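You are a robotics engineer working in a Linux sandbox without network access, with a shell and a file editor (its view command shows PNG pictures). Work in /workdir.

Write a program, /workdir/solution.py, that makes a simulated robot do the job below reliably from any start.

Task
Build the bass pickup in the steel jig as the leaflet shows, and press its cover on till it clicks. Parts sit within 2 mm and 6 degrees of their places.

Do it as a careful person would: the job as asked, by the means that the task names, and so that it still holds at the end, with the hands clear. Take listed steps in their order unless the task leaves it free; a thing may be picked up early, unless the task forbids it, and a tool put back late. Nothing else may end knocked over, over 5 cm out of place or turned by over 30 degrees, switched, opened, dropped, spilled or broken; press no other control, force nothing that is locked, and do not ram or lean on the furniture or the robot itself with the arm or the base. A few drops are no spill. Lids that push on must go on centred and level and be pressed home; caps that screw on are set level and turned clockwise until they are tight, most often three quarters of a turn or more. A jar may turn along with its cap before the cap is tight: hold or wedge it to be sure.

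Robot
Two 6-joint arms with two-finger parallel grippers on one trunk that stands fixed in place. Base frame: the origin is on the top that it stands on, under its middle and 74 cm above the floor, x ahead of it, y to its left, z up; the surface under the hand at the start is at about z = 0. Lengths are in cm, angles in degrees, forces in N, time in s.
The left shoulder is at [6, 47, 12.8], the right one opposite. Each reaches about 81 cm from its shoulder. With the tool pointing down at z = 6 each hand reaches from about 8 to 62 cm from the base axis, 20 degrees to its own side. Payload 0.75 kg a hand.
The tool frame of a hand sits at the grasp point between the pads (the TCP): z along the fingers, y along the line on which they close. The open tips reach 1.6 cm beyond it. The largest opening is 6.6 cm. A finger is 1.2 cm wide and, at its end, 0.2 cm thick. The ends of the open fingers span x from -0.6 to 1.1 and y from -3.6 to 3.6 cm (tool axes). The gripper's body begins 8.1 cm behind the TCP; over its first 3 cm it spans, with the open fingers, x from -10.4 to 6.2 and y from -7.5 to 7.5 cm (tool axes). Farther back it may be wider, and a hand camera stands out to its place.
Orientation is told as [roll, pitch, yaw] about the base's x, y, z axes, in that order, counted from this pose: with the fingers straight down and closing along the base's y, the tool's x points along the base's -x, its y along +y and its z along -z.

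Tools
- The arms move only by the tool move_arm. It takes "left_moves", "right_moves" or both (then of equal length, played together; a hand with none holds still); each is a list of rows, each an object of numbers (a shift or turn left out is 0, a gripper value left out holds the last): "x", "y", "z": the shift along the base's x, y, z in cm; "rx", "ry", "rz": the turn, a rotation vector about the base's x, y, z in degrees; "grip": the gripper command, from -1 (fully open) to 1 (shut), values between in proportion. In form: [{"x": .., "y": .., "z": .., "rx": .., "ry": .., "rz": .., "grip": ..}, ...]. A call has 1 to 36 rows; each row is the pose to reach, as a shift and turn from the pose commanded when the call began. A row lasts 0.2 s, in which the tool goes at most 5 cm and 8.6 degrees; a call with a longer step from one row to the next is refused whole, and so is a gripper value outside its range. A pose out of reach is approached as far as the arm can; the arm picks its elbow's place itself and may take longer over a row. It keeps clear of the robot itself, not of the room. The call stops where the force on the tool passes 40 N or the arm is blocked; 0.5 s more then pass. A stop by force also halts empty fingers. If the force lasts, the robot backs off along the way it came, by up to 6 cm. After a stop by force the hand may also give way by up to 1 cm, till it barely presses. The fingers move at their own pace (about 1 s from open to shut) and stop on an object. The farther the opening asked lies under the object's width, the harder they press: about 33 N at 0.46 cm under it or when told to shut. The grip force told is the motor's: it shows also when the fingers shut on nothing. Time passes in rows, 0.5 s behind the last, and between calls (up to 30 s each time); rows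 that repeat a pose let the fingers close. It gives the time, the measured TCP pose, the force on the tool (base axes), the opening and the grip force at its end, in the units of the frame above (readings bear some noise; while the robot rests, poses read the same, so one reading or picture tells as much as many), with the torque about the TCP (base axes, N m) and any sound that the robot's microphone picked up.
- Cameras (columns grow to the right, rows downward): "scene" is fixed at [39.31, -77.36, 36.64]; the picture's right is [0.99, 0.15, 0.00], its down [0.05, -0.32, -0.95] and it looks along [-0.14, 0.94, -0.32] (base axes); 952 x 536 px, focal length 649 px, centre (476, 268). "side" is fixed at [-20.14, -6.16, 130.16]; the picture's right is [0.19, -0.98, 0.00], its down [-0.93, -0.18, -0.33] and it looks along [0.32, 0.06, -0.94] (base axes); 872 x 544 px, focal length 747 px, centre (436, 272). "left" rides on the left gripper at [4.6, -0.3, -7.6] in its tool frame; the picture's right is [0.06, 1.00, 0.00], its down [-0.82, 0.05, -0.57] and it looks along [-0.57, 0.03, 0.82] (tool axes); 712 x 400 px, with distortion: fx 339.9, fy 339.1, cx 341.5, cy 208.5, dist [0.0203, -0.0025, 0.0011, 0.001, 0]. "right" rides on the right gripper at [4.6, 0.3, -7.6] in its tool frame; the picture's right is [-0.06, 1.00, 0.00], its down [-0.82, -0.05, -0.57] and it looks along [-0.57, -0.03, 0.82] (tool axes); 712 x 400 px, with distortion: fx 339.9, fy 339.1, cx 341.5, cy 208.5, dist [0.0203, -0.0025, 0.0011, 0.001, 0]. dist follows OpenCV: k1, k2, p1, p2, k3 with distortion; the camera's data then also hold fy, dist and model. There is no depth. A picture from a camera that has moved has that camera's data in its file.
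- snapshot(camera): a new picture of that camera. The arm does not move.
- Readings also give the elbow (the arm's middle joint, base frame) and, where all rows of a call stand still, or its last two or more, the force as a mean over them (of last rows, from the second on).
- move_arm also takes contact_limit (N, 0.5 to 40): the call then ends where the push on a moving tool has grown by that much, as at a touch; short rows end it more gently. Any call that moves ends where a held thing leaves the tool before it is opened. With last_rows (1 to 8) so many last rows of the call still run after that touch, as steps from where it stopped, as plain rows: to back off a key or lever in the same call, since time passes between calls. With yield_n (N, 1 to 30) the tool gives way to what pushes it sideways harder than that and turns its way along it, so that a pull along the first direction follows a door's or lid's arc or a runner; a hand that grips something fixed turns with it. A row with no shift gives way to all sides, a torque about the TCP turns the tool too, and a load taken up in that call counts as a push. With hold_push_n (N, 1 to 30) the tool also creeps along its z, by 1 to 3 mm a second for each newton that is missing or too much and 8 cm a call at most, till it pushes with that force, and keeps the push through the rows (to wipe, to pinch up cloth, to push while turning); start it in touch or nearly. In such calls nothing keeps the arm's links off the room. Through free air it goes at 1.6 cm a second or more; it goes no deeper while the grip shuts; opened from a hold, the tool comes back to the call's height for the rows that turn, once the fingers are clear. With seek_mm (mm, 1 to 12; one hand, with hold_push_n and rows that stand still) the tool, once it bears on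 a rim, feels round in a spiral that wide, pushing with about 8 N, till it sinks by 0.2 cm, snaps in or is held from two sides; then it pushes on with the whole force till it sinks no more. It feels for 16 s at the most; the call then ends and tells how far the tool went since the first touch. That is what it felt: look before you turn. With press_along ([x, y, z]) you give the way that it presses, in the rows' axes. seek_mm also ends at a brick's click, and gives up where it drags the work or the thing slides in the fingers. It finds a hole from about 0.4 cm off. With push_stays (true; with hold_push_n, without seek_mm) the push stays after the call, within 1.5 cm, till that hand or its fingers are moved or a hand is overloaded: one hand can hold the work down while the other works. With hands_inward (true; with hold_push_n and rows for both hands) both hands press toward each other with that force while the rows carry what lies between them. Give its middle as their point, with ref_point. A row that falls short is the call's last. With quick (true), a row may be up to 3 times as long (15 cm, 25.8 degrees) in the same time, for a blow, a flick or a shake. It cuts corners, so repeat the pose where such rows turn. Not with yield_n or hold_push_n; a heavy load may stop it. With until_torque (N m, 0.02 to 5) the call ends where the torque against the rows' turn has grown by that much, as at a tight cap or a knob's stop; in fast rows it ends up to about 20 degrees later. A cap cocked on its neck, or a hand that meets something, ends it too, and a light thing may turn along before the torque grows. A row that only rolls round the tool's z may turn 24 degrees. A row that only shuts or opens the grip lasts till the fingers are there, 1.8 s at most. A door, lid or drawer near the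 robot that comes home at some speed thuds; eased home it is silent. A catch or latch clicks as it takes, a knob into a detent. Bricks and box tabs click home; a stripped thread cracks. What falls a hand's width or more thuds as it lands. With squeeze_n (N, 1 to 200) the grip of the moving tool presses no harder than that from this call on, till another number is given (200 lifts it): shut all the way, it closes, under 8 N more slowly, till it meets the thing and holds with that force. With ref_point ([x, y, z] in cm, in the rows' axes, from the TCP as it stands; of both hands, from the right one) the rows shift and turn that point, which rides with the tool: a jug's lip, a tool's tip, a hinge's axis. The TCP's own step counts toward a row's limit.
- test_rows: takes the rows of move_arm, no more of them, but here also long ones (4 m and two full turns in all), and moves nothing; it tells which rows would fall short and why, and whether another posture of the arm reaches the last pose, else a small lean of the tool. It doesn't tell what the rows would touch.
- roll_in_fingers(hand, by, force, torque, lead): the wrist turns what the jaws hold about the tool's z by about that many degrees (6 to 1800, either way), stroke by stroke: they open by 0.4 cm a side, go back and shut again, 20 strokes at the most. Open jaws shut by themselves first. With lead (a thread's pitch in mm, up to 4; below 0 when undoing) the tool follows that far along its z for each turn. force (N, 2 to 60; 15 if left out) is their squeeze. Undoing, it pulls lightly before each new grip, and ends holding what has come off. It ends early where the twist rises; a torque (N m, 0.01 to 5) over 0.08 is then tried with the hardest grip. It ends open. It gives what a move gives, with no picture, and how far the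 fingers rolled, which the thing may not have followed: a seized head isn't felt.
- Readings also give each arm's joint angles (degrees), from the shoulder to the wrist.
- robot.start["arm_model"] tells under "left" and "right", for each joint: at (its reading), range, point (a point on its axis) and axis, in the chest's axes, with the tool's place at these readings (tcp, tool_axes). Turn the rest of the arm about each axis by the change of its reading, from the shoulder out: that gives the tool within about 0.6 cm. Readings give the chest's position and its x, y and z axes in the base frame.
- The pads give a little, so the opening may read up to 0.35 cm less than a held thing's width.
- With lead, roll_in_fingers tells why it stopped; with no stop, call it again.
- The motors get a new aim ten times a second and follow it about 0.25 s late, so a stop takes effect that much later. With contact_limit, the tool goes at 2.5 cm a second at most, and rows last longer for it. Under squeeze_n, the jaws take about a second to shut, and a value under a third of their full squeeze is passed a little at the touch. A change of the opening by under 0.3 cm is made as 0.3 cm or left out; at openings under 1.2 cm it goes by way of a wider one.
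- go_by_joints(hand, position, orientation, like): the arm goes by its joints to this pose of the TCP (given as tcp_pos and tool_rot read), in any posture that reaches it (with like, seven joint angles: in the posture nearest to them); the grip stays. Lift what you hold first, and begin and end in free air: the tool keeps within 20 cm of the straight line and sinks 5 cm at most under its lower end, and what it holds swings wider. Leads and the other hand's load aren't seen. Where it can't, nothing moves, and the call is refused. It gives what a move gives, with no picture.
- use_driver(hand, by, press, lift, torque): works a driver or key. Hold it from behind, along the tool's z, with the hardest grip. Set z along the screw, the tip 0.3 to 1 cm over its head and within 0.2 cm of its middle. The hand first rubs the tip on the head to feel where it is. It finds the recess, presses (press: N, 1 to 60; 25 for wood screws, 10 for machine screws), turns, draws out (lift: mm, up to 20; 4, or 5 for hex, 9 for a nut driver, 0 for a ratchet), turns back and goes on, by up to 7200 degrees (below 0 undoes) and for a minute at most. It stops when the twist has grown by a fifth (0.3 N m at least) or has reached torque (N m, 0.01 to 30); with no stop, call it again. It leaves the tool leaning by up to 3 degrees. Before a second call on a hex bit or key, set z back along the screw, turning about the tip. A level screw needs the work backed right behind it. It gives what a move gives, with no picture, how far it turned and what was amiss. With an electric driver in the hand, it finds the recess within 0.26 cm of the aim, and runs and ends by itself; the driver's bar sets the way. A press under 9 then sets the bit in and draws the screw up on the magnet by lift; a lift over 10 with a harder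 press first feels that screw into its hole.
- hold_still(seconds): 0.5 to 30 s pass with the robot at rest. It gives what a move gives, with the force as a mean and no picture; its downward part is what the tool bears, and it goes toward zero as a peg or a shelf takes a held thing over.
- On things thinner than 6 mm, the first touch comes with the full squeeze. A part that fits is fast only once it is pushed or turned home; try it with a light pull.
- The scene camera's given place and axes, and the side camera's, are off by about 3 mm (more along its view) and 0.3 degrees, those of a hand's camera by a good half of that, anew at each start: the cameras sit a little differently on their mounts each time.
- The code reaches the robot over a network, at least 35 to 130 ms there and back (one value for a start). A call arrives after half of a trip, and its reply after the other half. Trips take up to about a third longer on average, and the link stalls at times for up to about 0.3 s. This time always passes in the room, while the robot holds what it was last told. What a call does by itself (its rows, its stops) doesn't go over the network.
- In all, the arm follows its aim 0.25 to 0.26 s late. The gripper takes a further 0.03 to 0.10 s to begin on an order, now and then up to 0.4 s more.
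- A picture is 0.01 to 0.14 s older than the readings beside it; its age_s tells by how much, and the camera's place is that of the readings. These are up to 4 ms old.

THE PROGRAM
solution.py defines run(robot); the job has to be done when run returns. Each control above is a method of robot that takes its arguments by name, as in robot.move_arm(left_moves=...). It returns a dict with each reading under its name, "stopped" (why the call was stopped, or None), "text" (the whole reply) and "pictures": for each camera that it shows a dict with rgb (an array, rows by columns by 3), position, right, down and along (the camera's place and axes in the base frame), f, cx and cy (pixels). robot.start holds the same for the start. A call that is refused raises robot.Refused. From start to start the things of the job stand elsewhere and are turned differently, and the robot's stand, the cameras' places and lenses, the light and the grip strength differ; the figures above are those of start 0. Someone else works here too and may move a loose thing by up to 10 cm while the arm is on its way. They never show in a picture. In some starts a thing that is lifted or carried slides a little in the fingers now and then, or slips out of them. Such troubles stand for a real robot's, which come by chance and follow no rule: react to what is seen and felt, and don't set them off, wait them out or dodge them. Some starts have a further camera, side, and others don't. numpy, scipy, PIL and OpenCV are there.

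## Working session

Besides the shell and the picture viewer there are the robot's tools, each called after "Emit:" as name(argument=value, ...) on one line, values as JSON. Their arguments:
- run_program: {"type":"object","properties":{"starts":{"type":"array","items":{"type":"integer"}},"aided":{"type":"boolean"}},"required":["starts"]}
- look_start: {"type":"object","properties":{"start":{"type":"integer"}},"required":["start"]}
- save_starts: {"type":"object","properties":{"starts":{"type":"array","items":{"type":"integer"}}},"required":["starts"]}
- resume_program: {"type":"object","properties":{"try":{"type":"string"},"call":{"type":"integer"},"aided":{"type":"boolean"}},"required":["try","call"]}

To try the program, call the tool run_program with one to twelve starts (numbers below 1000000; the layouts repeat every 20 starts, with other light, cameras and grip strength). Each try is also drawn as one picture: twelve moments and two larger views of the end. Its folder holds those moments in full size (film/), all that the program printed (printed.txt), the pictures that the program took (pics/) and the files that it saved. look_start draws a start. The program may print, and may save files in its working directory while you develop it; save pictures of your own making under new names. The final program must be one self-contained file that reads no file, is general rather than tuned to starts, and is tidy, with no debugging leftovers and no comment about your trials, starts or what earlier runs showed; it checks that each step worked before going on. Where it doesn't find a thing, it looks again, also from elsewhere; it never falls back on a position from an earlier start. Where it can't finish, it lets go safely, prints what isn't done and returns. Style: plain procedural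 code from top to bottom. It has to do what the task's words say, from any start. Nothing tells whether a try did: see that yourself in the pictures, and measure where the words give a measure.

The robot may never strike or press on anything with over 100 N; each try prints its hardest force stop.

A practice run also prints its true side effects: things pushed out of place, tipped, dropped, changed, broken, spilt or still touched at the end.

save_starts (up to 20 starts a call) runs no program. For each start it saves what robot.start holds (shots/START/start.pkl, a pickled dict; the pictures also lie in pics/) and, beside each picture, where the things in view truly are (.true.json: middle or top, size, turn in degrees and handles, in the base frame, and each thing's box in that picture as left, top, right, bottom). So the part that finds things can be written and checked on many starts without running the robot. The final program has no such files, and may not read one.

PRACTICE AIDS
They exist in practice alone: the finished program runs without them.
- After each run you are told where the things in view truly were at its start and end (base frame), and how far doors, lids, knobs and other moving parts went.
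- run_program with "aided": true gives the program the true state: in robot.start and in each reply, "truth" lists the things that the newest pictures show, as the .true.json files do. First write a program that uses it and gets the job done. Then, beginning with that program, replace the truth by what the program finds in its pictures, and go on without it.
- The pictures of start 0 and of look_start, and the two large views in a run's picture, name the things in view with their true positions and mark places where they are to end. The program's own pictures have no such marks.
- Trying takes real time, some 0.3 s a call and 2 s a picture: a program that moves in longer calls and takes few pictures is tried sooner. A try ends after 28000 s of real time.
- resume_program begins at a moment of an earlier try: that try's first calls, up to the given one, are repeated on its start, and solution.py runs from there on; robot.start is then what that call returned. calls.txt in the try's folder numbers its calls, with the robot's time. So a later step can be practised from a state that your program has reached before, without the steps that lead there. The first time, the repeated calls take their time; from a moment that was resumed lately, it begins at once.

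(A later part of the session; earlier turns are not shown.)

```bash
cd /workdir; ls; wc -l parts/*.py
```

```text
__pycache__
ba.py
build.py
dbg.py
dev.py
harness.py
kin.py
kin0.py
lg.py
models.py
mont.py
mot.py
parts
pics
plot.py
prog.py
runs
shots
solution.py
start0
sv.py
t1.py
t2.py
t3.py
t4.py
t5.py
t6.py
t7.py
t8.py
t9.py
tmp
vis.py
  184 parts/p1_geometry.py
  167 parts/p2_motion.py
  276 parts/p3_vision.py
  236 parts/p4_finder.py
  153 parts/p5_planning.py
   75 parts/p6_survey.py
  199 parts/p7_build.py
 1290 total
```

```bash
cd /workdir; cat parts/p1*.py parts/p2*.py
```

```text
"""Builds the bass pickup in its jig: base plate, two bars, two coils, eight poles, cover.

Lengths are in cm. A pose is a 4 x 4 matrix. A part's frame sits in the middle of its
underside, with x along its length and z up.
"""
import cv2
import numpy as np
from scipy.spatial.transform import Rotation

SIDE = {"left": 1, "right": -1}
TOOL_DOWN = np.diag([-1.0, 1.0, -1.0, 1.0])
UPPER_ARM, FOREARM, HAND, ELBOW_SET = 30.594, 30.0, 20.0, 11.31

state = {}
arms = {}


class Trouble(Exception):
    """A step did not go as planned."""


# ---------------------------------------------------------------- poses

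def turn(axis, degrees):
    """Poses turned about axis 0, 1 or 2."""
    angle = np.radians(degrees)
    pose = np.tile(np.eye(4), np.shape(angle) + (1, 1))
    i, j = (axis + 1) % 3, (axis + 2) % 3
    pose[..., i, i] = pose[..., j, j] = np.cos(angle)
    pose[..., j, i] = np.sin(angle)
    pose[..., i, j] = -np.sin(angle)
    return pose


def shift(x=0.0, y=0.0, z=0.0):
    offset = np.stack(np.broadcast_arrays(x, y, z), -1)
    pose = np.tile(np.eye(4), offset.shape[:-1] + (1, 1))
    pose[..., :3, 3] = offset
    return pose


def invert(pose):
    return np.linalg.inv(pose)


def apply(pose, points):
    return np.asarray(points) @ np.swapaxes(pose[..., :3, :3], -1, -2) + pose[..., None, :3, 3]


def from_twist(twist):
    """The pose for a shift and a rotation vector (radians)."""
    pose = shift(*twist[:3])
    pose[:3, :3] = cv2.Rodrigues(np.array(twist[3:], float))[0]
    return pose


def to_twist(pose):
    return np.concatenate([pose[..., :3, 3], Rotation.from_matrix(pose[..., :3, :3]).as_rotvec()], -1)


def heading(pose):
    return np.degrees(np.arctan2(pose[1, 0], pose[0, 0]))


def tilt(pose):
    return np.degrees(np.arccos(np.clip(pose[..., 2, 2], -1, 1)))


def unit(vector):
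    return vector / (np.linalg.norm(vector, axis=-1, keepdims=True) + 1e-12)


def grid(*axes):
    return [a.ravel() for a in np.meshgrid(*axes, indexing="ij")]


# ---------------------------------------------------------------- arm model

def shoulder(hand):
    return shift(6, 47 * SIDE[hand], 12.8)


def forward(hand, q):
    """The tool pose that six joint angles give on an ideal arm."""
    q, sign = np.moveaxis(q, -1, 0), -SIDE[hand]
    return (shoulder(hand) @ turn(2, sign * q[0]) @ turn(1, q[1] + ELBOW_SET) @ shift(z=UPPER_ARM)
            @ turn(1, q[2] - ELBOW_SET) @ shift(z=FOREARM) @ turn(2, sign * q[3]) @ turn(1, q[4])
            @ turn(2, sign * q[5]) @ shift(z=HAND))


def backward(hand, tool):
    """The joint angles of an ideal arm for a tool pose."""
    x, y, z = np.moveaxis(tool[..., :3, 3] - HAND * tool[..., :3, 2] - shoulder(hand)[:3, 3], -1, 0)
    bend = np.arccos(np.clip((x * x + y * y + z * z - UPPER_ARM ** 2 - FOREARM ** 2)
                             / (2 * UPPER_ARM * FOREARM), -1, 1))
    lean = np.arctan2(np.hypot(x, y), z) - np.arctan2(FOREARM * np.sin(bend), UPPER_ARM + FOREARM * np.cos(bend))
    waist, lean, bend = np.degrees([np.arctan2(y, x), lean, bend])
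    wrist = turn(1, -lean - bend) @ turn(2, -waist) @ tool
    roll, spin = np.degrees([np.arctan2(wrist[..., 1, 2], wrist[..., 0, 2]),
                             np.arctan2(wrist[..., 2, 1], -wrist[..., 2, 0])])
    sign = -SIDE[hand]
    return np.stack([sign * waist, lean - ELBOW_SET, bend + ELBOW_SET, sign * roll, tilt(wrist), sign * spin], -1)


def weight_load(q):
    """How hard the arm's own weight loads the shoulder and the elbow (about 1 at work)."""
    elbow = np.sin(np.radians(q[..., 1] + q[..., 2]))
    return np.stack([0.92 * np.sin(np.radians(q[..., 1] + ELBOW_SET)) + 0.6 * elbow, elbow], -1)


# What is unknown about each arm, with its likely size: six joint offsets and the bending of
# two joints (degrees), then the twists of the arm's foot and of its camera.
ARM_DOUBT = np.array([2, 1, 1, 3, 2, 4, 0.5, 0.5,
                      0.15, 0.15, 0.15, 0.002, 0.002, 0.002,
                      0.2, 0.2, 0.35, 0.004, 0.004, 0.004])


def joint_error(q, errors):
    error = errors[:6] + np.zeros_like(q)
    error[..., 1:3] += errors[6:8] * (weight_load(q) - 1)
    return error


def foot_error(hand, errors):
    return shoulder(hand) @ from_twist(errors[8:14]) @ invert(shoulder(hand))


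def tool_pose(hand, q, errors=None):
    """Where the tool truly is when the joints read q."""
    errors = arms[hand]["errors"] if errors is None else errors
    return foot_error(hand, errors) @ forward(hand, q + joint_error(q, errors))


def joints_for(hand, tool):
    """What the joints read when the tool truly is at this pose."""
    errors = arms[hand]["errors"]
    q = backward(hand, invert(foot_error(hand, errors)) @ tool)
    return q - joint_error(q - errors[:6], errors)


def camera_mount(hand, errors=None):
    errors = arms[hand]["errors"] if errors is None else errors
    return arms[hand]["mount"] @ from_twist(errors[14:])


def camera_pose(view):
    return tool_pose(view["hand"], view["q"]) @ camera_mount(view["hand"])


def jig_pose(place=None):
    x, y, yaw = state["jig"] if place is None else place
    return shift(x, y) @ turn(2, yaw)


def calibration_misfit(values):
    """How badly a guess of the jig's place and of both arms' errors explains all sightings."""
    misfit = []
    for hand, errors in zip(SIDE, values[3:].reshape(2, -1)):
        arm = arms[hand]
        to_camera = invert(camera_mount(hand, errors))
        misfit.append(errors / ARM_DOUBT)
        for seen, weight in arm["finger sightings"]:
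            misfit.append(weight @ to_twist(invert(seen) @ to_camera))
        if arm["jig sightings"]:
            q, seen, weight = (np.array(column) for column in zip(*arm["jig sightings"]))
            expected = to_camera @ invert(tool_pose(hand, q, errors)) @ jig_pose(values[:3])
            miss = (weight @ to_twist(invert(seen) @ expected)[..., None])[..., 0]
            misfit.append((miss / (1 + (miss ** 2).sum(1, keepdims=True) / 40) ** 0.25).ravel())
    return np.concatenate(misfit)


def calibrate(rounds=2):
    """Updates the jig's place and the errors of both arms."""
    values = np.concatenate([state["jig"]] + [arms[hand]["errors"] for hand in SIDE])
    scale = np.concatenate([[3, 3, 10], ARM_DOUBT, ARM_DOUBT])
    for _ in range(rounds):
        misfit = calibration_misfit(values)
        slope = np.array([calibration_misfit(values + step) - misfit for step in np.diag(scale * 1e-4)]) / 1e-4
        values = values - scale * np.linalg.solve(slope @ slope.T + 0.01 * np.eye(len(values)), slope @ misfit)
    state["jig"] = values[:3]
    for hand, errors in zip(SIDE, values[3:].reshape(2, -1)):
        arms[hand]["errors"] = errors


# ---------------------------------------------------------------- motion

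WIDEST = 6.6
JOINT_LOW = np.array([-65, -90, 24, -150, 12, -172])
JOINT_HIGH = np.array([76.4, 66, 170, 150, 123, 172])


def read_pose(hand):
    reply = state["reply"]
    pose = shift(*reply[hand + "_tcp_pos"])
    pose[:3, :3] = Rotation.from_euler("xyz", reply[hand + "_tool_rot"], degrees=True).as_matrix()
    return pose @ TOOL_DOWN


def read_joints(hand):
    return backward(hand, read_pose(hand))


def read_opening(hand):
    return state["reply"][hand + "_gripper_width"]


def tool_now(hand):
    return tool_pose(hand, read_joints(hand))


def slack(q):
    """The command lead that just bears the arm's weight, and the further lead that friction takes up."""
    load = weight_load(q)[0]
    return np.array([0, -0.95 * load, -0.4, 0, 0, 0]), np.array([0.03, 0.45 + 0.5 * abs(load), 0.12, 0, 0, 0])


def as_row(start, pose):
    step = np.concatenate([pose[:3, 3] - start[:3, 3], np.degrees(to_twist(pose @ invert(start))[3:])])
    return dict(zip(("x", "y", "z", "rx", "ry", "rz"), map(float, step)))


def set_command(hand, q):
    """Sends the arm to q outright, after which the pose that it is commanded to is known."""
    pose = forward(hand, q)
    angles = Rotation.from_matrix((pose @ TOOL_DOWN)[:3, :3]).as_euler("xyz", degrees=True)
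    state["reply"] = state["robot"].go_by_joints(hand=hand, position=pose[:3, 3].tolist(), orientation=angles.tolist())
    arms[hand].update(command=q, lead=np.zeros(6), way=np.zeros(6))


def back_off(hand):
    """Lifts the hand a little after a call that left its commanded pose unknown."""
    state["reply"] = state["robot"].move_arm(**{hand + "_moves": [{"z": z} for z in (1.0, 2.5, 4.0, 4.0)]})
    q = np.clip(read_joints(hand), JOINT_LOW, JOINT_HIGH - 1)
    set_command(hand, q + slack(q)[0])


def send(hand, commands, opening=None, **options):
    """Plays joint commands as rows of tool poses."""
    arm, poses = arms[hand], []
    start, last = forward(hand, arm["command"]), arm["command"]
    for command in commands:
        path = forward(hand, np.linspace(last, command, 13))
        step = np.linalg.norm(to_twist(invert(path[:-1]) @ path[1:]).reshape(-1, 2, 3), axis=2)
        count = int(12 * (step / [4.5, 0.125]).max()) + 1
        poses += list(forward(hand, np.linspace(last, command, count + 1)[1:]))
        last = command
    while poses:
        rows = []
        for pose in poses[:36]:
            row = as_row(start, pose)
            if np.linalg.norm([row["rx"], row["ry"], row["rz"]]) > 80:
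                break
            rows.append(row if opening is None else dict(row, grip=float(1 - 2 * min(opening, WIDEST) / WIDEST)))
        reply = state["reply"] = state["robot"].move_arm(**{hand + "_moves": rows}, **options)
        start, poses = poses[len(rows) - 1], poses[len(rows):]
        if reply["stopped"] or "out of reach" in reply["text"] or \
                np.linalg.norm(read_pose(hand)[:3, 3] - start[:3, 3]) > 4:
            back_off(hand)
            raise Trouble("the %s arm was stopped: %s" % (hand, reply["stopped"] or "it fell short"))
    arm["command"] = last


def follow(hand, path, opening=None, learn=0.5):
    """Moves through joint readings, leading each joint by its sag and friction.

    The move ends with a small shake of the shoulder's command, which lets the joints come to
    rest close to their aim. What they still miss is added to the lead.
    """
    arm, last, commands = arms[hand], read_joints(hand), []
    for q in path:
        arm["way"] = np.where(abs(q - last) > 0.02, np.sign(q - last), arm["way"] * [1, 0, 1, 1, 1, 1])
        sag, friction = slack(q)
        way = arm["way"][1]
        lead = sag + arm["lead"] + arm["way"] * friction + [0, arm["shoulder lead"][way], 0, 0, 0, 0]
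        if way and not commands:
            commands.append(last + lead)
        commands.append(q + lead)
        last = q
    rest, shake = commands[-1].copy(), np.array([0, 0.4, 0, 0, 0, 0])
    rest[1] = last[1] + sag[1]
    commands = commands + commands[-1:] if way else commands[:-1]
    send(hand, commands + [rest - shake, rest + shake, rest], opening)
    miss = learn * np.clip(last - read_joints(hand), -0.5, 0.5)
    arm["lead"] = np.clip(arm["lead"] + miss * [1, 0, 1, 1, 1, 1], -0.8, 0.8)
    if way:
        arm["shoulder lead"][way] = np.clip(arm["shoulder lead"][way] + miss[1], -1, 1)


def reachable(q):
    return np.all((q > JOINT_LOW - 4) & (q < JOINT_HIGH + [0.4, 2, 4, 4, 2, 2]), -1)


def glide(hand, goal, opening=None, pace=1.5):
    """Moves the tool along a straight line and slows down toward its end."""
    start = tool_now(hand)
    twist = to_twist(invert(start) @ goal)
    count = int(max(np.linalg.norm(twist[:3]) / pace, np.linalg.norm(twist[3:]) / 0.08)) + 2
    shares = 1 - (1 - np.arange(1, count + 1) / count) ** 1.6
    path = joints_for(hand, np.array([start @ from_twist(twist * share) for share in shares]))
    if not reachable(path[-1]):
        raise Trouble("the %s arm cannot reach there" % hand)
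    follow(hand, np.clip(path, JOINT_LOW - 4, JOINT_HIGH + [0.4, 2, 4, 4, 2, 2]), opening)


def settle(hand, goal, point, across=0.04, upright=0.07, tries=7):
    """Creeps until a point that rides with the tool is where the goal pose puts it.

    Small errors are left to the light joints, since the shoulder sticks. Returns the miss.
    """
    point = np.append(point, 1)
    weight = np.array([1, 1, 0.6, 2, 2, 4])

    def gap(tools, tool):
        return np.concatenate([((tools - tool) @ point)[..., :3], to_twist(tools @ invert(tool))[..., 3:]], -1)

    for attempt in range(tries + 1):
        q = read_joints(hand)
        tool = tool_pose(hand, q)
        miss = gap(goal, tool)
        ease = 1 + 0.1 * attempt
        if attempt == tries or (np.hypot(*miss[:2]) + 3 * max(abs(miss[5]) - 0.004, 0) < across * ease
                                and abs(miss[2]) < upright * ease and np.hypot(*miss[3:5]) < 0.025):
            return miss
        slope = (gap(tool_pose(hand, q + 0.01 * np.eye(6)), tool) / 0.01 * weight).T
        step = np.linalg.solve(slope, miss * weight)
        if abs(step[1]) < 0.3:
            step = np.insert(np.linalg.lstsq(np.delete(slope, 1, 1), miss * weight, rcond=None)[0], 1, 0)
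            step *= 0.6 if np.linalg.norm(miss[:3]) < 0.12 else 0.8
        step = np.clip(step, -3, 3)
        sag = slack(q)
        kept = arms[hand]["command"] - q - sag[0] - arms[hand]["way"] * sag[1]
        arms[hand]["lead"] = np.clip(kept * [1, 0, 1, 1, 1, 1], -0.8, 0.8)
        follow(hand, [np.minimum(q + step, JOINT_HIGH + [0.4, 2, 4, 4, 2, 2])], learn=0.5 if step[1] else 0)


def set_opening(hand, opening, rows=4, **options):
    send(hand, [arms[hand]["command"]] * rows, opening, **options)


def wake(robot):
    state.clear()
    state.update(robot=robot, reply=robot.start, things=[], built=[], boards=[], leaflet=MAP_X[-1])
    for hand in SIDE:
        arms[hand] = {"errors": np.zeros(len(ARM_DOUBT)), "shoulder lead": {-1: -0.2, 0: 0.0, 1: -0.1},
                      "mount": invert(read_pose(hand)) @ picture_pose(robot.start["pictures"][hand]),
                      "finger sightings": [], "jig sightings": [], "table tone": np.array([-0.24, -0.2, 4.7])}
    for hand in SIDE:
        q = read_joints(hand)
        set_command(hand, q + slack(q)[0])
```

```bash
cd /workdir; cat parts/p3*.py
```

```text
# ---------------------------------------------------------------- edge models
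# An edge point is a row of position, direction, shade and side. Outlines run anticlockwise.
# The shade tells which side of the edge is darker, the side from where alone it shows.

INSIDE, OUTSIDE = 1, -1


def edge_line(start, end, count, shade=0, side=0):
    start, end = np.array(start, float), np.array(end, float)
    share = (np.arange(count)[:, None] + 0.5) / count
    return np.c_[start + (end - start) * share, np.tile([*unit(end - start), shade, side], (count, 1))]


def edge_sides(x, y, z, half_x, half_y, count, shade=0, side=0):
    return np.vstack([edge_line([x - sign * half_x, y - sign * half_y, z], [x + sign * half_x, y - sign * half_y, z],
                                count, shade, side) for sign in (1, -1)])


def edge_ends(x, y, z, half_x, half_y, count, shade=0, side=0):
    return np.vstack([edge_line([x + sign * half_x, y - sign * half_y, z], [x + sign * half_x, y + sign * half_y, z],
                                count, shade, side) for sign in (1, -1)])


def edge_rectangle(z, half_x, half_y, corner, spacing=0.45, shade=0, side=0):
    return np.vstack([edge_sides(0, 0, z, half_x - corner, half_y, int(2 * half_x / spacing) + 2, shade, side),
                      edge_ends(0, 0, z, half_x, half_y - corner, int(2 * half_y / spacing) + 2, shade, side)])


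def edge_circle(x, y, z, radius, count, shade=0, side=0):
    angle = np.arange(count) * 2 * np.pi / count
    return np.c_[x + radius * np.cos(angle), y + radius * np.sin(angle), np.full(count, z),
                 -np.sin(angle), np.cos(angle), np.tile([0, shade, side], (count, 1))]


def block(x, y, half_x, half_y, bottom, top):
    return [x - half_x, y - half_y, bottom, x + half_x, y + half_y, top]


def model(edges, blocks):
    return {"edges": np.vstack(edges), "blocks": np.array(blocks, float).reshape(-1, 6)}


ROWS = (1.175, -1.175)
HOLES = (-2.7, -0.9, 0.9, 2.7)
PINS = (-4.05, 4.05)
FLOOR, DECK, LEDGE = 0.27, 0.65, 1.05
SIZE = {"jig": (14.4, 9.0, 2.0), "plate": (9.2, 4.6, LEDGE), "bar": (6.0, 1.2, 0.8), "coil": (9.0, 2.2, 1.3),
        "pole": (0.95, 0.95, 1.8), "cover": (9.7, 5.1, 2.3)}
MODELS = {
    "jig": model([edge_rectangle(2, 7.2, 4.49, 0.4, 0.6), edge_rectangle(2, 4.745, 2.447, 0.2, shade=INSIDE)],
                 [block(0, 0, 7.2, 4.5, 0, 1.7)]),
    "plate": model([edge_ends(0, 0, LEDGE, 4.6, 2.05, 12), edge_sides(0, 0, DECK, 3.2, 2.3, 18),
                    edge_ends(0, 0, LEDGE, 3.42, 2.05, 10, INSIDE, INSIDE), edge_ends(0, 0, DECK, 3.42, 2.05, 10, OUTSIDE, INSIDE),
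                    edge_rectangle(0, 4.6, 2.3, 0.3, 0.9, side=OUTSIDE)]
                   + [edge_sides(x, 0, LEDGE, 0.35, 2.3, 4) for x in (-4.0, 4.0)]
                   + [edge_ends(0, y, DECK - 0.07, 3.035, 0.5, 4, INSIDE, INSIDE) for y in ROWS]
                   + [edge_ends(0, y, FLOOR, 3.035, 0.5, 4, OUTSIDE, INSIDE) for y in ROWS]
                   + [edge_sides(0, y, FLOOR, 2.8, 0.63, 10, OUTSIDE, INSIDE) for y in ROWS]
                   + [edge_sides(0, y, DECK, 2.8, 0.725, 10, INSIDE) for y in ROWS],
                   [block(0, 0, 4.6, 2.3, 0, FLOOR), block(0, 0, 4.6, 0.44, 0, DECK)]
                   + [block(0, y, 4.6, 0.195, 0, DECK) for y in (-2.105, 2.105)]
                   + [block(x, 0, 0.59, 2.3, 0, LEDGE) for x in (-4.01, 4.01)]),
    "bar": model([edge_sides(0, 0, 0.8, 2.8, 0.6, 18), edge_ends(0, 0, 0.8, 3, 0.5, 7),
                  edge_rectangle(0, 3, 0.6, 0.1, side=OUTSIDE)], [block(0, 0, 3, 0.6, 0, 0.8)]),
    "coil": model([edge_sides(0, 0, 1.27, 3.9, 1.097, 20), edge_ends(0, 0, 1.27, 4.5, 0.55, 7),
                   edge_rectangle(0, 4.5, 1.1, 0.55, 0.9, side=OUTSIDE)]
                  + [edge_circle(x, 0, 1.3, 0.57, 14, INSIDE, OUTSIDE) for x in HOLES]
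                  + [edge_circle(x, 0, 1.22, 0.49, 12, INSIDE, INSIDE) for x in HOLES]
                  + [edge_circle(x, 0, 1.3, 0.182, 8) for x in PINS],
                  [block(0, 0, 4.5, 1.1, 0, 1.2)]),
    "pole": model([edge_circle(0, 0, 1.8, 0.41, 24)], [block(0, 0, 0.42, 0.42, 0, 1.8)]),
    "cover": model([edge_rectangle(2.3, 4.85, 2.55, 0.35), edge_rectangle(0, 4.85, 2.55, 0.35, 0.7, side=OUTSIDE)]
                   + [edge_circle(x, y, 2.3, 0.535, 12, INSIDE) for x in HOLES for y in ROWS],
                   [block(0, 0, 4.85, 2.55, 0, 2.3)]),
}
HELD_POLE = model([edge_circle(0, 0, 1.8, 0.41, 32), edge_circle(0, 0, 0.065, 0.475, 32, side=OUTSIDE)], [])
SEATED_POLE = model([edge_circle(0, 0, 1.8, 0.41, 16), edge_circle(0, 0, 1.75, 0.46, 24, OUTSIDE, INSIDE),
                     edge_circle(0, 0, 1.25, 0.475, 24, OUTSIDE, OUTSIDE)], [])

# The corners of a fingertip and the ways in which the finger's edges run up from them, in the
# tool frame, for the finger on the +y side of a shut gripper.
TIP_FRONT, TIP_BACK = np.array([0.84, 0.0, 1.6]), np.array([-0.125, 0.0, 1.6])
UP_FRONT, UP_BACK = np.array([0.205, 0.416, -1.0]), np.array([-0.348, 0.093, -1.0])
TIP_THICKNESS = np.array([0.0, 0.296, 0.0])
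PINCH = (TIP_FRONT + TIP_BACK) / 2


def on_finger(points, opening, side):
    return (np.asarray(points) + [0, opening / 2, 0]) * [1, side, 1]


def finger_model(opening):
    lines = ((TIP_FRONT + TIP_THICKNESS + 0.3 * UP_FRONT, TIP_FRONT + TIP_THICKNESS + 3 * UP_FRONT, 14),
             (0.85 * TIP_FRONT + 0.15 * TIP_BACK, 0.15 * TIP_FRONT + 0.85 * TIP_BACK, 8),
             (TIP_BACK + 0.3 * UP_BACK, TIP_BACK + 3 * UP_BACK, 14))
    return model([edge_line(*on_finger(ends, opening, side), count) for *ends, count in lines for side in (1, -1)], [])


def block_corners(box):
    return np.stack(grid(box[[0, 3]], box[[1, 4]], box[[2, 5]]), 1)


# ---------------------------------------------------------------- pictures

def picture_pose(picture):
    pose = shift(*picture["position"])
    left, _, right = np.linalg.svd(np.c_[picture["right"], picture["down"], picture["along"]])
    pose[:3, :3] = left @ right
    return pose


def project(view, points):
    """The pixels of points given in the camera's frame."""
    depth = np.maximum(points[..., 2], 0.3)
    x, y = points[..., 0] / depth, points[..., 1] / depth
    k1, k2, p1, p2, k3 = view["dist"]
    r = np.minimum(x * x + y * y, 3)
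    grow = 1 + r * (k1 + r * (k2 + r * k3))
    return np.stack([x * grow + 2 * p1 * x * y + p2 * (r + 2 * x * x),
                     y * grow + p1 * (r + 2 * y * y) + 2 * p2 * x * y], -1) * view["focal"] + view["centre"]


def without(view, outlines, margin):
    """The view with the hulls of some point sets (in the camera's frame) masked out."""
    covered = np.zeros_like(view["free"])
    for points in outlines:
        cv2.fillConvexPoly(covered, cv2.convexHull(np.round(project(view, points)).astype(np.int32)), 1)
    covered = cv2.dilate(covered, cv2.getStructuringElement(cv2.MORPH_ELLIPSE, (2 * margin + 1,) * 2))
    return dict(view, free=view["free"] & (1 - covered))


def make_view(hand, picture, opening):
    view = {"hand": hand, "opening": opening, "image": picture["rgb"].astype(np.float32), "cache": {},
            "q": backward(hand, picture_pose(picture) @ invert(arms[hand]["mount"])),
            "focal": np.array([picture["f"], picture.get("fy", picture["f"])]),
            "centre": np.array([picture["cx"], picture["cy"]]), "dist": picture.get("dist", np.zeros(5)),
            "free": np.ones(picture["rgb"].shape[:2], np.uint8)}
    blade = [TIP_FRONT, TIP_BACK, TIP_FRONT + TIP_THICKNESS, TIP_FRONT + TIP_THICKNESS + 6 * UP_FRONT,
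             TIP_BACK + 7 * UP_BACK, TIP_FRONT + 7 * UP_FRONT * [1, 0.22, 1]]
    carriage = [[2.8, 0.55, -4.5], [2.8, 3.2, -4.5], [2.0, 0.45, -3.6], [0.5, 0.6, -6.5], [0.5, 3.2, -6.5]]
    to_camera = invert(camera_mount(hand))
    return without(view, [apply(to_camera, on_finger(points, opening, side))
                          for points in (blade, carriage) for side in (1, -1)], 4)


def look(hand):
    return make_view(hand, state["robot"].snapshot(camera=hand)["pictures"][hand], read_opening(hand))


def hidden(blocks, points, eye):
    """Which points lie behind one of the blocks, seen from the eye."""
    if not len(blocks):
        return np.zeros(len(points), bool)
    ray = eye - points
    ray = np.where(abs(ray) < 1e-9, 1e-9, ray)
    low, high = (blocks[:, None, :3] + 0.035 - points) / ray, (blocks[:, None, 3:] - 0.035 - points) / ray
    enter, leave = np.minimum(low, high).max(2), np.maximum(low, high).min(2)
    return ((leave > np.maximum(enter, 0)) & (enter < 1)).any(0)


def edges_in_view(view, shape, pose):
    """The edge points of a shape that face the camera, with their pixels and directions there."""
    edges, eye = shape["edges"], invert(pose)[:3, 3]
    edges = edges[edges[:, 7] * np.cross(edges[:, 3:6], eye - edges[:, :3])[:, 2] >= 0]
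    edges = edges[~hidden(shape["blocks"], edges[:, :3], eye)]
    pixels = project(view, apply(pose, edges[:, :3]))
    return edges, pixels, unit(project(view, apply(pose, edges[:, :3] + 0.01 * edges[:, 3:6])) - pixels)


def is_free(view, pixels):
    height, width = view["free"].shape
    x, y = np.moveaxis(np.round(pixels).astype(int), -1, 0)
    inside = (x > 2) & (x < width - 3) & (y > 2) & (y < height - 3)
    return inside & (view["free"][np.clip(y, 0, height - 1), np.clip(x, 0, width - 1)] > 0)


def measure_edges(view, shape, pose, reach):
    """Looks across each edge of a shape for the picture's edge: points, normals, offsets, contrasts."""
    edges, pixels, along = edges_in_view(view, shape, pose)
    keep = is_free(view, pixels)
    edges, pixels, along = edges[keep], pixels[keep], along[keep]
    normal = np.c_[-along[:, 1], along[:, 0]]
    if not len(edges):
        return edges[:, :3], normal, np.zeros(0), np.zeros(0)
    steps = np.arange(-reach - 1.5, reach + 1.6, 0.5)
    profile = sum(cv2.remap(view["image"], ((pixels + side * along)[:, None] + steps[:, None] * normal[:, None])
                            .astype(np.float32), None, cv2.INTER_CUBIC, borderMode=cv2.BORDER_REPLICATE)
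                  for side in (-1, 0, 1)) / 3
    change, steps = profile[:, 3:] - profile[:, :-3], (steps[3:] + steps[:-3]) / 2
    contrast = np.linalg.norm(change, axis=2) / (profile.mean((1, 2))[:, None] + 30)
    contrast[edges[:, 6:7] * change.sum(2) < 0] = 0
    middle = contrast[:, 1:-1]
    peaks = (middle >= contrast[:, :-2]) & (middle > contrast[:, 2:]) & (middle > 0.02)
    merit = peaks * np.sqrt(middle) * np.exp(-0.5 * (steps[1:-1] / (0.6 * reach)) ** 2)
    best, index = merit.argmax(1) + 1, np.arange(len(edges))
    before, at, after = (contrast[index, best + k] for k in (-1, 0, 1))
    offset = steps[best] + np.clip(0.25 * (before - after) / np.minimum(before - 2 * at + after, -1e-9), -0.5, 0.5)
    return edges[:, :3], normal, offset, np.where(merit.max(1) > 0, at, 0)


def fit(view, shape, pose, doubt, pivot=(0, 0, 0), reaches=(6, 4, 3, 2, 2)):
    """Fits a shape's pose in the camera's frame to the picture's edges.

    doubt is the likely error of the given pose, as a twist about a pivot in the shape's frame. The result
    tells the pose, how many edge points were in view and which share of them the picture bears out.
    """
    expected, lever = pose, np.eye(6)
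    lever[:3, 3:] = np.cross(np.eye(3), pivot).T
    prior = lever.T @ np.diag(1 / np.square(doubt)) @ lever
    for reach in reaches:
        points, normal, offset, contrast = measure_edges(view, shape, pose, reach)
        seen = apply(pose, points)
        pull = normal * view["focal"] / seen[:, 2:]
        pull = np.c_[pull, -(pull * seen[:, :2]).sum(1) / seen[:, 2]] @ pose[:3, :3]
        slope = np.c_[pull, np.cross(points, pull)]
        step, astray = np.zeros(6), to_twist(invert(expected) @ pose)
        for scale in (0.5 * reach, 0.3 * reach, max(0.2 * reach, 0.5)):
            weight = np.minimum(contrast / 0.15, 1) / (1 + ((offset - slope @ step) / scale) ** 2) ** 2
            knowledge = (slope.T * weight) @ slope + prior
            step = np.linalg.solve(knowledge, slope.T @ (weight * offset) - prior @ astray)
        pose = pose @ from_twist(step)
    agree = np.minimum(contrast / 0.06, 1) * (abs(offset - slope @ step) < 0.8)
    return {"pose": pose, "count": len(points), "share": agree.sum() / max(len(points), 1), "knowledge": knowledge}


def edge_maps(view):
    """How near each pixel is to an edge, for eight directions of the edge."""
    if "edges" not in view["cache"]:
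        image = cv2.GaussianBlur(view["image"], (0, 0), 1.0)
        dx, dy = cv2.Sobel(image, -1, 1, 0) / 8, cv2.Sobel(image, -1, 0, 1) / 8
        xx, xy, yy = (dx * dx).sum(2), (dx * dy).sum(2), (dy * dy).sum(2)
        contrast = np.sqrt(xx + yy) / (cv2.GaussianBlur(image.mean(2), (0, 0), 3) + 30)
        strength, angle = np.clip((contrast - 0.012) / 0.05, 0, 1), 0.5 * np.arctan2(2 * xy, xx - yy)
        view["cache"]["edges"] = np.array([
            cv2.GaussianBlur(cv2.dilate((strength * np.cos(angle - k * np.pi / 8) ** 8).astype(np.float32),
                                        np.ones((3, 3))), (0, 0), 1.2) for k in range(8)])
    return view["cache"]["edges"]


def slide(view, shape, poses, radius, count):
    """Slides each pose across the picture and returns the few that match its edges best."""
    maps, found = edge_maps(view), []
    steps = np.arange(-radius, radius + 1, 2)
    offsets = np.stack(grid(steps, steps), 1)
    for pose in poses:
        _, pixels, along = edges_in_view(view, shape, pose)
        direction = np.round(np.arctan2(-along[:, 0], along[:, 1]) / (np.pi / 8)).astype(int) % 8
        moved = np.round(pixels[:, None] + offsets).astype(int)
        free = is_free(view, moved)
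        moved *= free[..., None]
        score = (maps[direction[:, None], moved[..., 1], moved[..., 0]] * free).sum(0) / (free.sum(0) + 0.2 * len(pixels))
        score = score.astype(np.float32).reshape(len(steps), -1)
        peaks = np.flatnonzero(score == cv2.dilate(score, np.ones((5, 5))))
        for k in peaks[np.argsort(-score.ravel()[peaks])[:2]]:
            sideways = np.append(offsets[k] / view["focal"] * pose[2, 3], 0)
            found.append((score.ravel()[k], shift(*sideways) @ pose))
    return [pose for _, pose in sorted(found, key=lambda entry: -entry[0])[:count]]


def merit(match):
    return match["share"] * match["count"] / (match["count"] + 10)


def locate(view, shape, poses, doubt, radius, count=4, pivot=(0, 0, 0)):
    """The best fit of a shape near any of some guessed poses."""
    return max((fit(view, shape, pose, doubt, pivot, (4, 3, 2, 2))
                for pose in slide(view, shape, poses, radius, count)), key=merit)


def track(view, shape, poses, doubt, radius, pivot=(0, 0, 0)):
    """The fit of a shape at the first pose, unless one farther off is clearly better."""
    near = fit(view, shape, poses[0], doubt, pivot)
    far = locate(view, shape, poses, doubt, radius, 3, pivot)
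    return far if merit(far) > 1.15 * merit(near) else near
```

```bash
cd /workdir; cat parts/p4*.py
```

```text
# ---------------------------------------------------------------- finding things

CELL = 0.25
MAP_X, MAP_Y = np.arange(-6, 64, CELL), np.arange(-52, 52, CELL)
BOARD, RACK = 0.9, 1.6
LEAFLET_LEAN = 0.65
COLOUR = {"jig": "steel", "plate": "red", "cover": "pale", "coil": "dull", "bar": "dull"}
HALF_TURN = turn(2, 180)


def colours(view):
    """Masks of the kinds of surface in a view, judged against the table's green."""
    if "colours" not in view["cache"]:
        logs = np.log(cv2.GaussianBlur(view["image"], (0, 0), 1.0) + 6)
        tone = np.dstack([logs[..., 0] - logs[..., 1], logs[..., 2] - logs[..., 1], logs[..., 1]])
        table = (tone[..., 0] < -0.1) & (tone[..., 0] + tone[..., 1] < -0.27) & (view["free"] > 0)
        if table.sum() > 4000:
            arms[view["hand"]]["table tone"] = np.median(tone[table], 0)
        red, blue, light = np.moveaxis(tone - arms[view["hand"]]["table tone"], -1, 0)
        grey = (blue > 0.09) & (red > 0.1) & (red < 0.45)
        view["cache"]["colours"] = {
            "wood": (red > 0.42) & (red < 0.66) & (blue < 0.06) & (blue > -0.25),
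            "red": (red > 0.72) & (blue > -0.27),
            "steel": grey & (light > -0.3),
            "dull": (grey & (light < 0.45)) | ((light < -0.9) & (red > 0.1)),
            "pale": (red > 0.17) & (red < 0.42) & (blue > -0.15) & (light > 0.1)}
    return view["cache"]["colours"]


def top_view(view, colour, height):
    """A map of a level plane: 1 where it shows that colour, -1 where another, 0 where it is not seen."""
    x, y = grid(MAP_X, MAP_Y)
    seen = apply(invert(camera_pose(view)), np.c_[x, y, np.full(len(x), height)])
    pixels = project(view, seen)
    pixels[(seen[:, 2] < 3) | (np.linalg.norm(seen, axis=1) > 48)] = -9
    signs = ((colours(view)[colour] * 2.0 - 1) * view["free"]).astype(np.float32)
    return cv2.remap(signs, pixels.reshape(len(MAP_X), -1, 2).astype(np.float32), None, cv2.INTER_LINEAR)


def on_plane(view, pixels, height):
    """Where the rays through some pixels meet a level plane."""
    camera = camera_pose(view)
    matrix = np.array([[view["focal"][0], 0, view["centre"][0]], [0, view["focal"][1], view["centre"][1]], [0, 0, 1]])
    flat = cv2.undistortPoints(np.reshape(pixels, (-1, 1, 2)).astype(float), matrix, np.array(view["dist"], float))[:, 0]
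    rays = np.c_[flat, np.ones(len(flat))] @ camera[:3, :3].T
    return camera[:3, 3] + rays * (height - camera[2, 3]) / np.minimum(rays[:, 2:], -1e-3)


def on_table(x, y):
    """Whether a place is in front of the leaflet and clear of the robot's own mast and feet."""
    return (x < state["leaflet"]) & (np.hypot(x, y) > 6.5) & (np.hypot(x - 6, abs(y) - 47) > 11.5)


def rectangles(view, kind, count):
    """The places and headings at which a patch of a part's colour and outline shows best."""
    length, width, height = SIZE[kind]
    plane = top_view(view, COLOUR[kind], {"jig": 0, "bar": RACK}.get(kind, 0.6) + height)
    plane *= on_table(MAP_X[:, None], MAP_Y)
    rows, columns = np.nonzero(plane > 0.5)
    if len(rows) * CELL ** 2 < 0.3 * length * width:
        return []
    reach = int(length / 2 / CELL) + 10
    top, left = max(rows.min() - reach, 0), max(columns.min() - reach, 0)
    plane = plane[top:rows.max() + reach, left:columns.max() + reach]
    x, y = np.mgrid[-reach:reach + 1, -reach:reach + 1] * CELL
    yaws, scores = np.arange(0, 180, 7.5), []
    for angle in np.radians(yaws):
        beyond = np.maximum(abs(x * np.cos(angle) + y * np.sin(angle)) - length / 2,
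                            abs(y * np.cos(angle) - x * np.sin(angle)) - width / 2)
        inside, around = beyond < 0, (beyond > 0.2) & (beyond < 0.8)
        kernel = 0.6 * inside / inside.sum() - 0.4 * around / around.sum()
        scores.append(cv2.filter2D(plane, -1, kernel.astype(np.float32), borderType=cv2.BORDER_CONSTANT))
    best, yaw = np.max(scores, 0), yaws[np.argmax(scores, 0)]
    peaks = np.argwhere((best == cv2.dilate(best, np.ones((9, 9)))) & (best > 0.42))
    return [(MAP_X[top + i], MAP_Y[left + j], yaw[i, j]) for i, j in sorted(peaks, key=lambda at: -best[tuple(at)])[:count]]


def resting_poses(kind, x, y, yaw):
    """The ways in which a part may lie there: flat, or tipped over the edge of a board."""
    flat = {"jig": (0,), "bar": (0, BOARD, RACK)}.get(kind, (0, BOARD))
    tips = {"jig": (), "bar": (), "coil": (-30, -14, 14, 30)}.get(kind, (-13, 13))
    middle = SIZE[kind][2] / 2
    return [shift(x, y, z + middle) @ lean @ turn(2, yaw + twist) @ shift(z=-middle)
            for z, lean in [(z, np.eye(4)) for z in flat] + [(0.8, turn(axis, tip)) for axis in (0, 1) for tip in tips]
            for twist in (-4, 0, 4)]


def spread_of(view, match):
    """How far a fitted pose may be off: by the fit itself and by the arm's errors."""
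    floor = 0.02 + 0.004 * np.linalg.norm(match["pose"][:3, 3])
    return np.linalg.inv(match["knowledge"]) + np.diag([floor] * 3 + [0.008] * 3) ** 2


def colour_agrees(view, kind, pose):
    """Whether a part's top has its colour at this pose, and what lies around it has not."""
    length, width, height = SIZE[kind]
    inside = edge_rectangle(DECK if kind == "plate" else height, length / 2 - 0.3, width / 2 - 0.3, 0.2)
    around = edge_rectangle(height, length / 2 + 0.8, width / 2 + 0.8, 0.2)
    shares = []
    for points in (inside, around):
        pixels = project(view, apply(pose, points[:, :3]))
        x, y = np.round(pixels[is_free(view, pixels)]).astype(int).T
        shares.append(colours(view)[COLOUR[kind]][y, x].sum() / max(len(x), 1))
    return shares[0] > 0.75 and shares[1] < 0.45


def ground(point):
    return BOARD if any(np.all(abs(invert(pose) @ [*point[:2], 0, 1])[:2] < half) for pose, half in state["boards"]) else 0


def spot_parts(view, kind):
    """The fits of all parts of a kind that show clearly in a view."""
    to_camera, found = invert(camera_pose(view)), []
    for x, y, yaw in rectangles(view, kind, 4 if COLOUR[kind] == "dull" else 2):
        poses = [to_camera @ pose for pose in resting_poses(kind, x, y, yaw)]
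        radius = int(np.clip(550 / poses[0][2, 3], 14, 44))
        lean = 0.01 if kind == "bar" else 0.25
        match = locate(view, MODELS[kind], poses, [1, 1, 0.8, lean, lean, 0.2], radius, 6, (0, 0, SIZE[kind][2]))
        if match["share"] > 0.62 and match["count"] > 0.35 * len(MODELS[kind]["edges"]) \
                and colour_agrees(view, kind, match["pose"]):
            found.append(match)
    return found


def spot_poles(view):
    """The fits of the end faces of all standing poles in a view."""
    to_camera, found = invert(camera_pose(view)), []
    mask = cv2.morphologyEx(colours(view)["steel"] * view["free"], cv2.MORPH_OPEN, np.ones((3, 3)))
    _, _, stats, middles = cv2.connectedComponentsWithStats(mask)
    for area, middle in zip(stats[1:, 4], middles[1:]):
        point = on_plane(view, middle, ground(on_plane(view, middle, 2.25)[0]) + 1.8)[0]
        pose = to_camera @ shift(*point) @ shift(z=-1.8)
        scale = view["focal"][0] / max(pose[2, 3] - 1.5, 3)
        if scale > 7 and 0.15 < area / scale ** 2 < 2.5:
            match = locate(view, MODELS["pole"], [pose], [1, 1, 0.35, 0.02, 0.02, 0.01], int(0.7 * scale), 2)
            if match["share"] > 0.7 and match["count"] >= 18:
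                found.append(match)
    return found


def middle_of(thing):
    return (thing["pose"] @ [0, 0, SIZE[thing["kind"]][2] / 2, 1])[:3]


def covers(thing, point, margin):
    """Whether a point lies over a thing's outline."""
    local = invert(thing["pose"]) @ [*point[:2], middle_of(thing)[2], 1]
    return np.all(abs(local[:2]) < np.array(SIZE[thing["kind"]][:2]) / 2 + margin)


def update(thing, pose, spread):
    """Merges a new measurement into what is known of a thing, or starts afresh if the two disagree."""
    if pose[:3, 0] @ thing["pose"][:3, 0] < 0:
        flip = np.diag([-1.0, -1, 1] * 2)
        pose, spread = pose @ HALF_TURN, flip @ spread @ flip
    change = to_twist(invert(thing["pose"]) @ pose)
    weight = np.linalg.inv(thing["spread"] + spread)
    if change @ weight @ change > 30:
        thing.update(pose=pose, spread=spread)
        return
    gain = thing["spread"] @ weight
    thing.update(pose=thing["pose"] @ from_twist(gain @ change),
                 spread=(np.eye(6) - gain) @ thing["spread"] + np.diag([0.04] * 3 + [0.004] * 3) ** 2)


def notice(view, kinds):
    """Adds the loose parts that show in a view to the list of things."""
    camera, things = camera_pose(view), state["things"]
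    jig = {"kind": "jig", "pose": jig_pose()}
    for kind in kinds:
        for match in spot_poles(view) if kind == "pole" else spot_parts(view, kind):
            new = {"kind": kind, "pose": camera @ match["pose"], "spread": spread_of(view, match), "merit": merit(match)}
            middle = middle_of(new)
            if not -0.8 < middle[2] - SIZE[kind][2] / 2 < 2.6 or not on_table(*middle[:2]) or covers(jig, middle, 0.5) \
                    or any(covers(thing, middle, 0) for thing in things if SIZE[thing["kind"]][0] > SIZE[kind][0]):
                continue
            same = [thing for thing in things if thing["kind"] == kind and covers(thing, middle, 0.6)]
            if not same:
                things.append(new)
            elif new["merit"] > 0.8 * same[0]["merit"]:
                update(same[0], new["pose"], new["spread"])
                same[0]["merit"] = max(same[0]["merit"], new["merit"])


def map_table(views):
    """Finds the two boards and the foot of the leaflet that leans behind the jig."""
    square = np.ones((5, 5), np.uint8)
    paper = sum(cv2.morphologyEx(((top_view(view, "steel", 0) > 0.5) | (top_view(view, "pale", 0) > 0.5)).astype(np.uint8),
                                 cv2.MORPH_OPEN, square) for view in views) > 0
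    paper[MAP_X < state["jig"][0] + 8] = False
    paper[:, abs(MAP_Y - state["jig"][1]) > 9] = False
    rows = np.flatnonzero(paper.sum(1) * CELL > 8)
    state["leaflet"] = MAP_X[rows[0]] - CELL if len(rows) else MAP_X[-1]
    planes = np.array([top_view(view, "wood", BOARD) for view in views])
    wood = ((planes > 0.5).sum(0) > 0.4 * (planes != 0).sum(0)) & (MAP_X < state["leaflet"])[:, None]
    wood = cv2.morphologyEx(cv2.morphologyEx(wood.astype(np.uint8), cv2.MORPH_OPEN, square), cv2.MORPH_CLOSE, square)
    state["boards"] = []
    for side in (1, -1):
        rows, columns = np.nonzero(wood * ((MAP_Y - state["jig"][1]) * side > 0))
        if len(rows) * CELL ** 2 > 50:
            middle, size, yaw = cv2.minAreaRect(np.c_[MAP_X[rows], MAP_Y[columns]].astype(np.float32))
            state["boards"].append((shift(*middle) @ turn(2, yaw), np.array(size) / 2 + CELL / 2))


def weight_of(match, length, angle):
    spread = np.linalg.inv(match["knowledge"]) + np.diag([length] * 3 + [angle] * 3) ** 2
    return np.linalg.cholesky(np.linalg.inv(spread)).T


def sight_fingers(view):
    """Measures how the camera sits on the hand from the fingers' edges."""
    open_view = dict(view, free=np.ones_like(view["free"]))
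    match = fit(open_view, finger_model(view["opening"]), invert(camera_mount(view["hand"])),
                [0.3, 0.3, 0.4, 0.005, 0.005, 0.005], reaches=(14, 10, 6, 4, 3, 2, 2))
    if match["share"] > 0.4:
        arms[view["hand"]]["finger sightings"].append((match["pose"], weight_of(match, 0.03, 0.01)))


def sight_jig(view):
    """Looks for the empty jig in a view and, if it shows, improves the calibration with it."""
    for match in sorted(spot_parts(view, "jig"), key=merit)[-1:]:
        pose = camera_pose(view) @ match["pose"]
        if abs(pose[2, 3]) > 3 or tilt(pose) > 12:
            return False
        if "jig" not in state:
            state["jig"] = np.array([pose[0, 3], pose[1, 3], heading(pose) % 180])
        if np.linalg.norm(pose[:2, 3] - state["jig"][:2]) > 7:
            return False
        if pose[:3, 0] @ jig_pose()[:3, 0] < 0:
            match = fit(view, MODELS["jig"], match["pose"] @ HALF_TURN, [1, 1, 1, 0.2, 0.2, 0.2], reaches=(2, 2))
        arms[view["hand"]]["jig sightings"].append((view["q"], match["pose"], weight_of(match, 0.03, 0.002)))
        calibrate()
        return True
    return False
```

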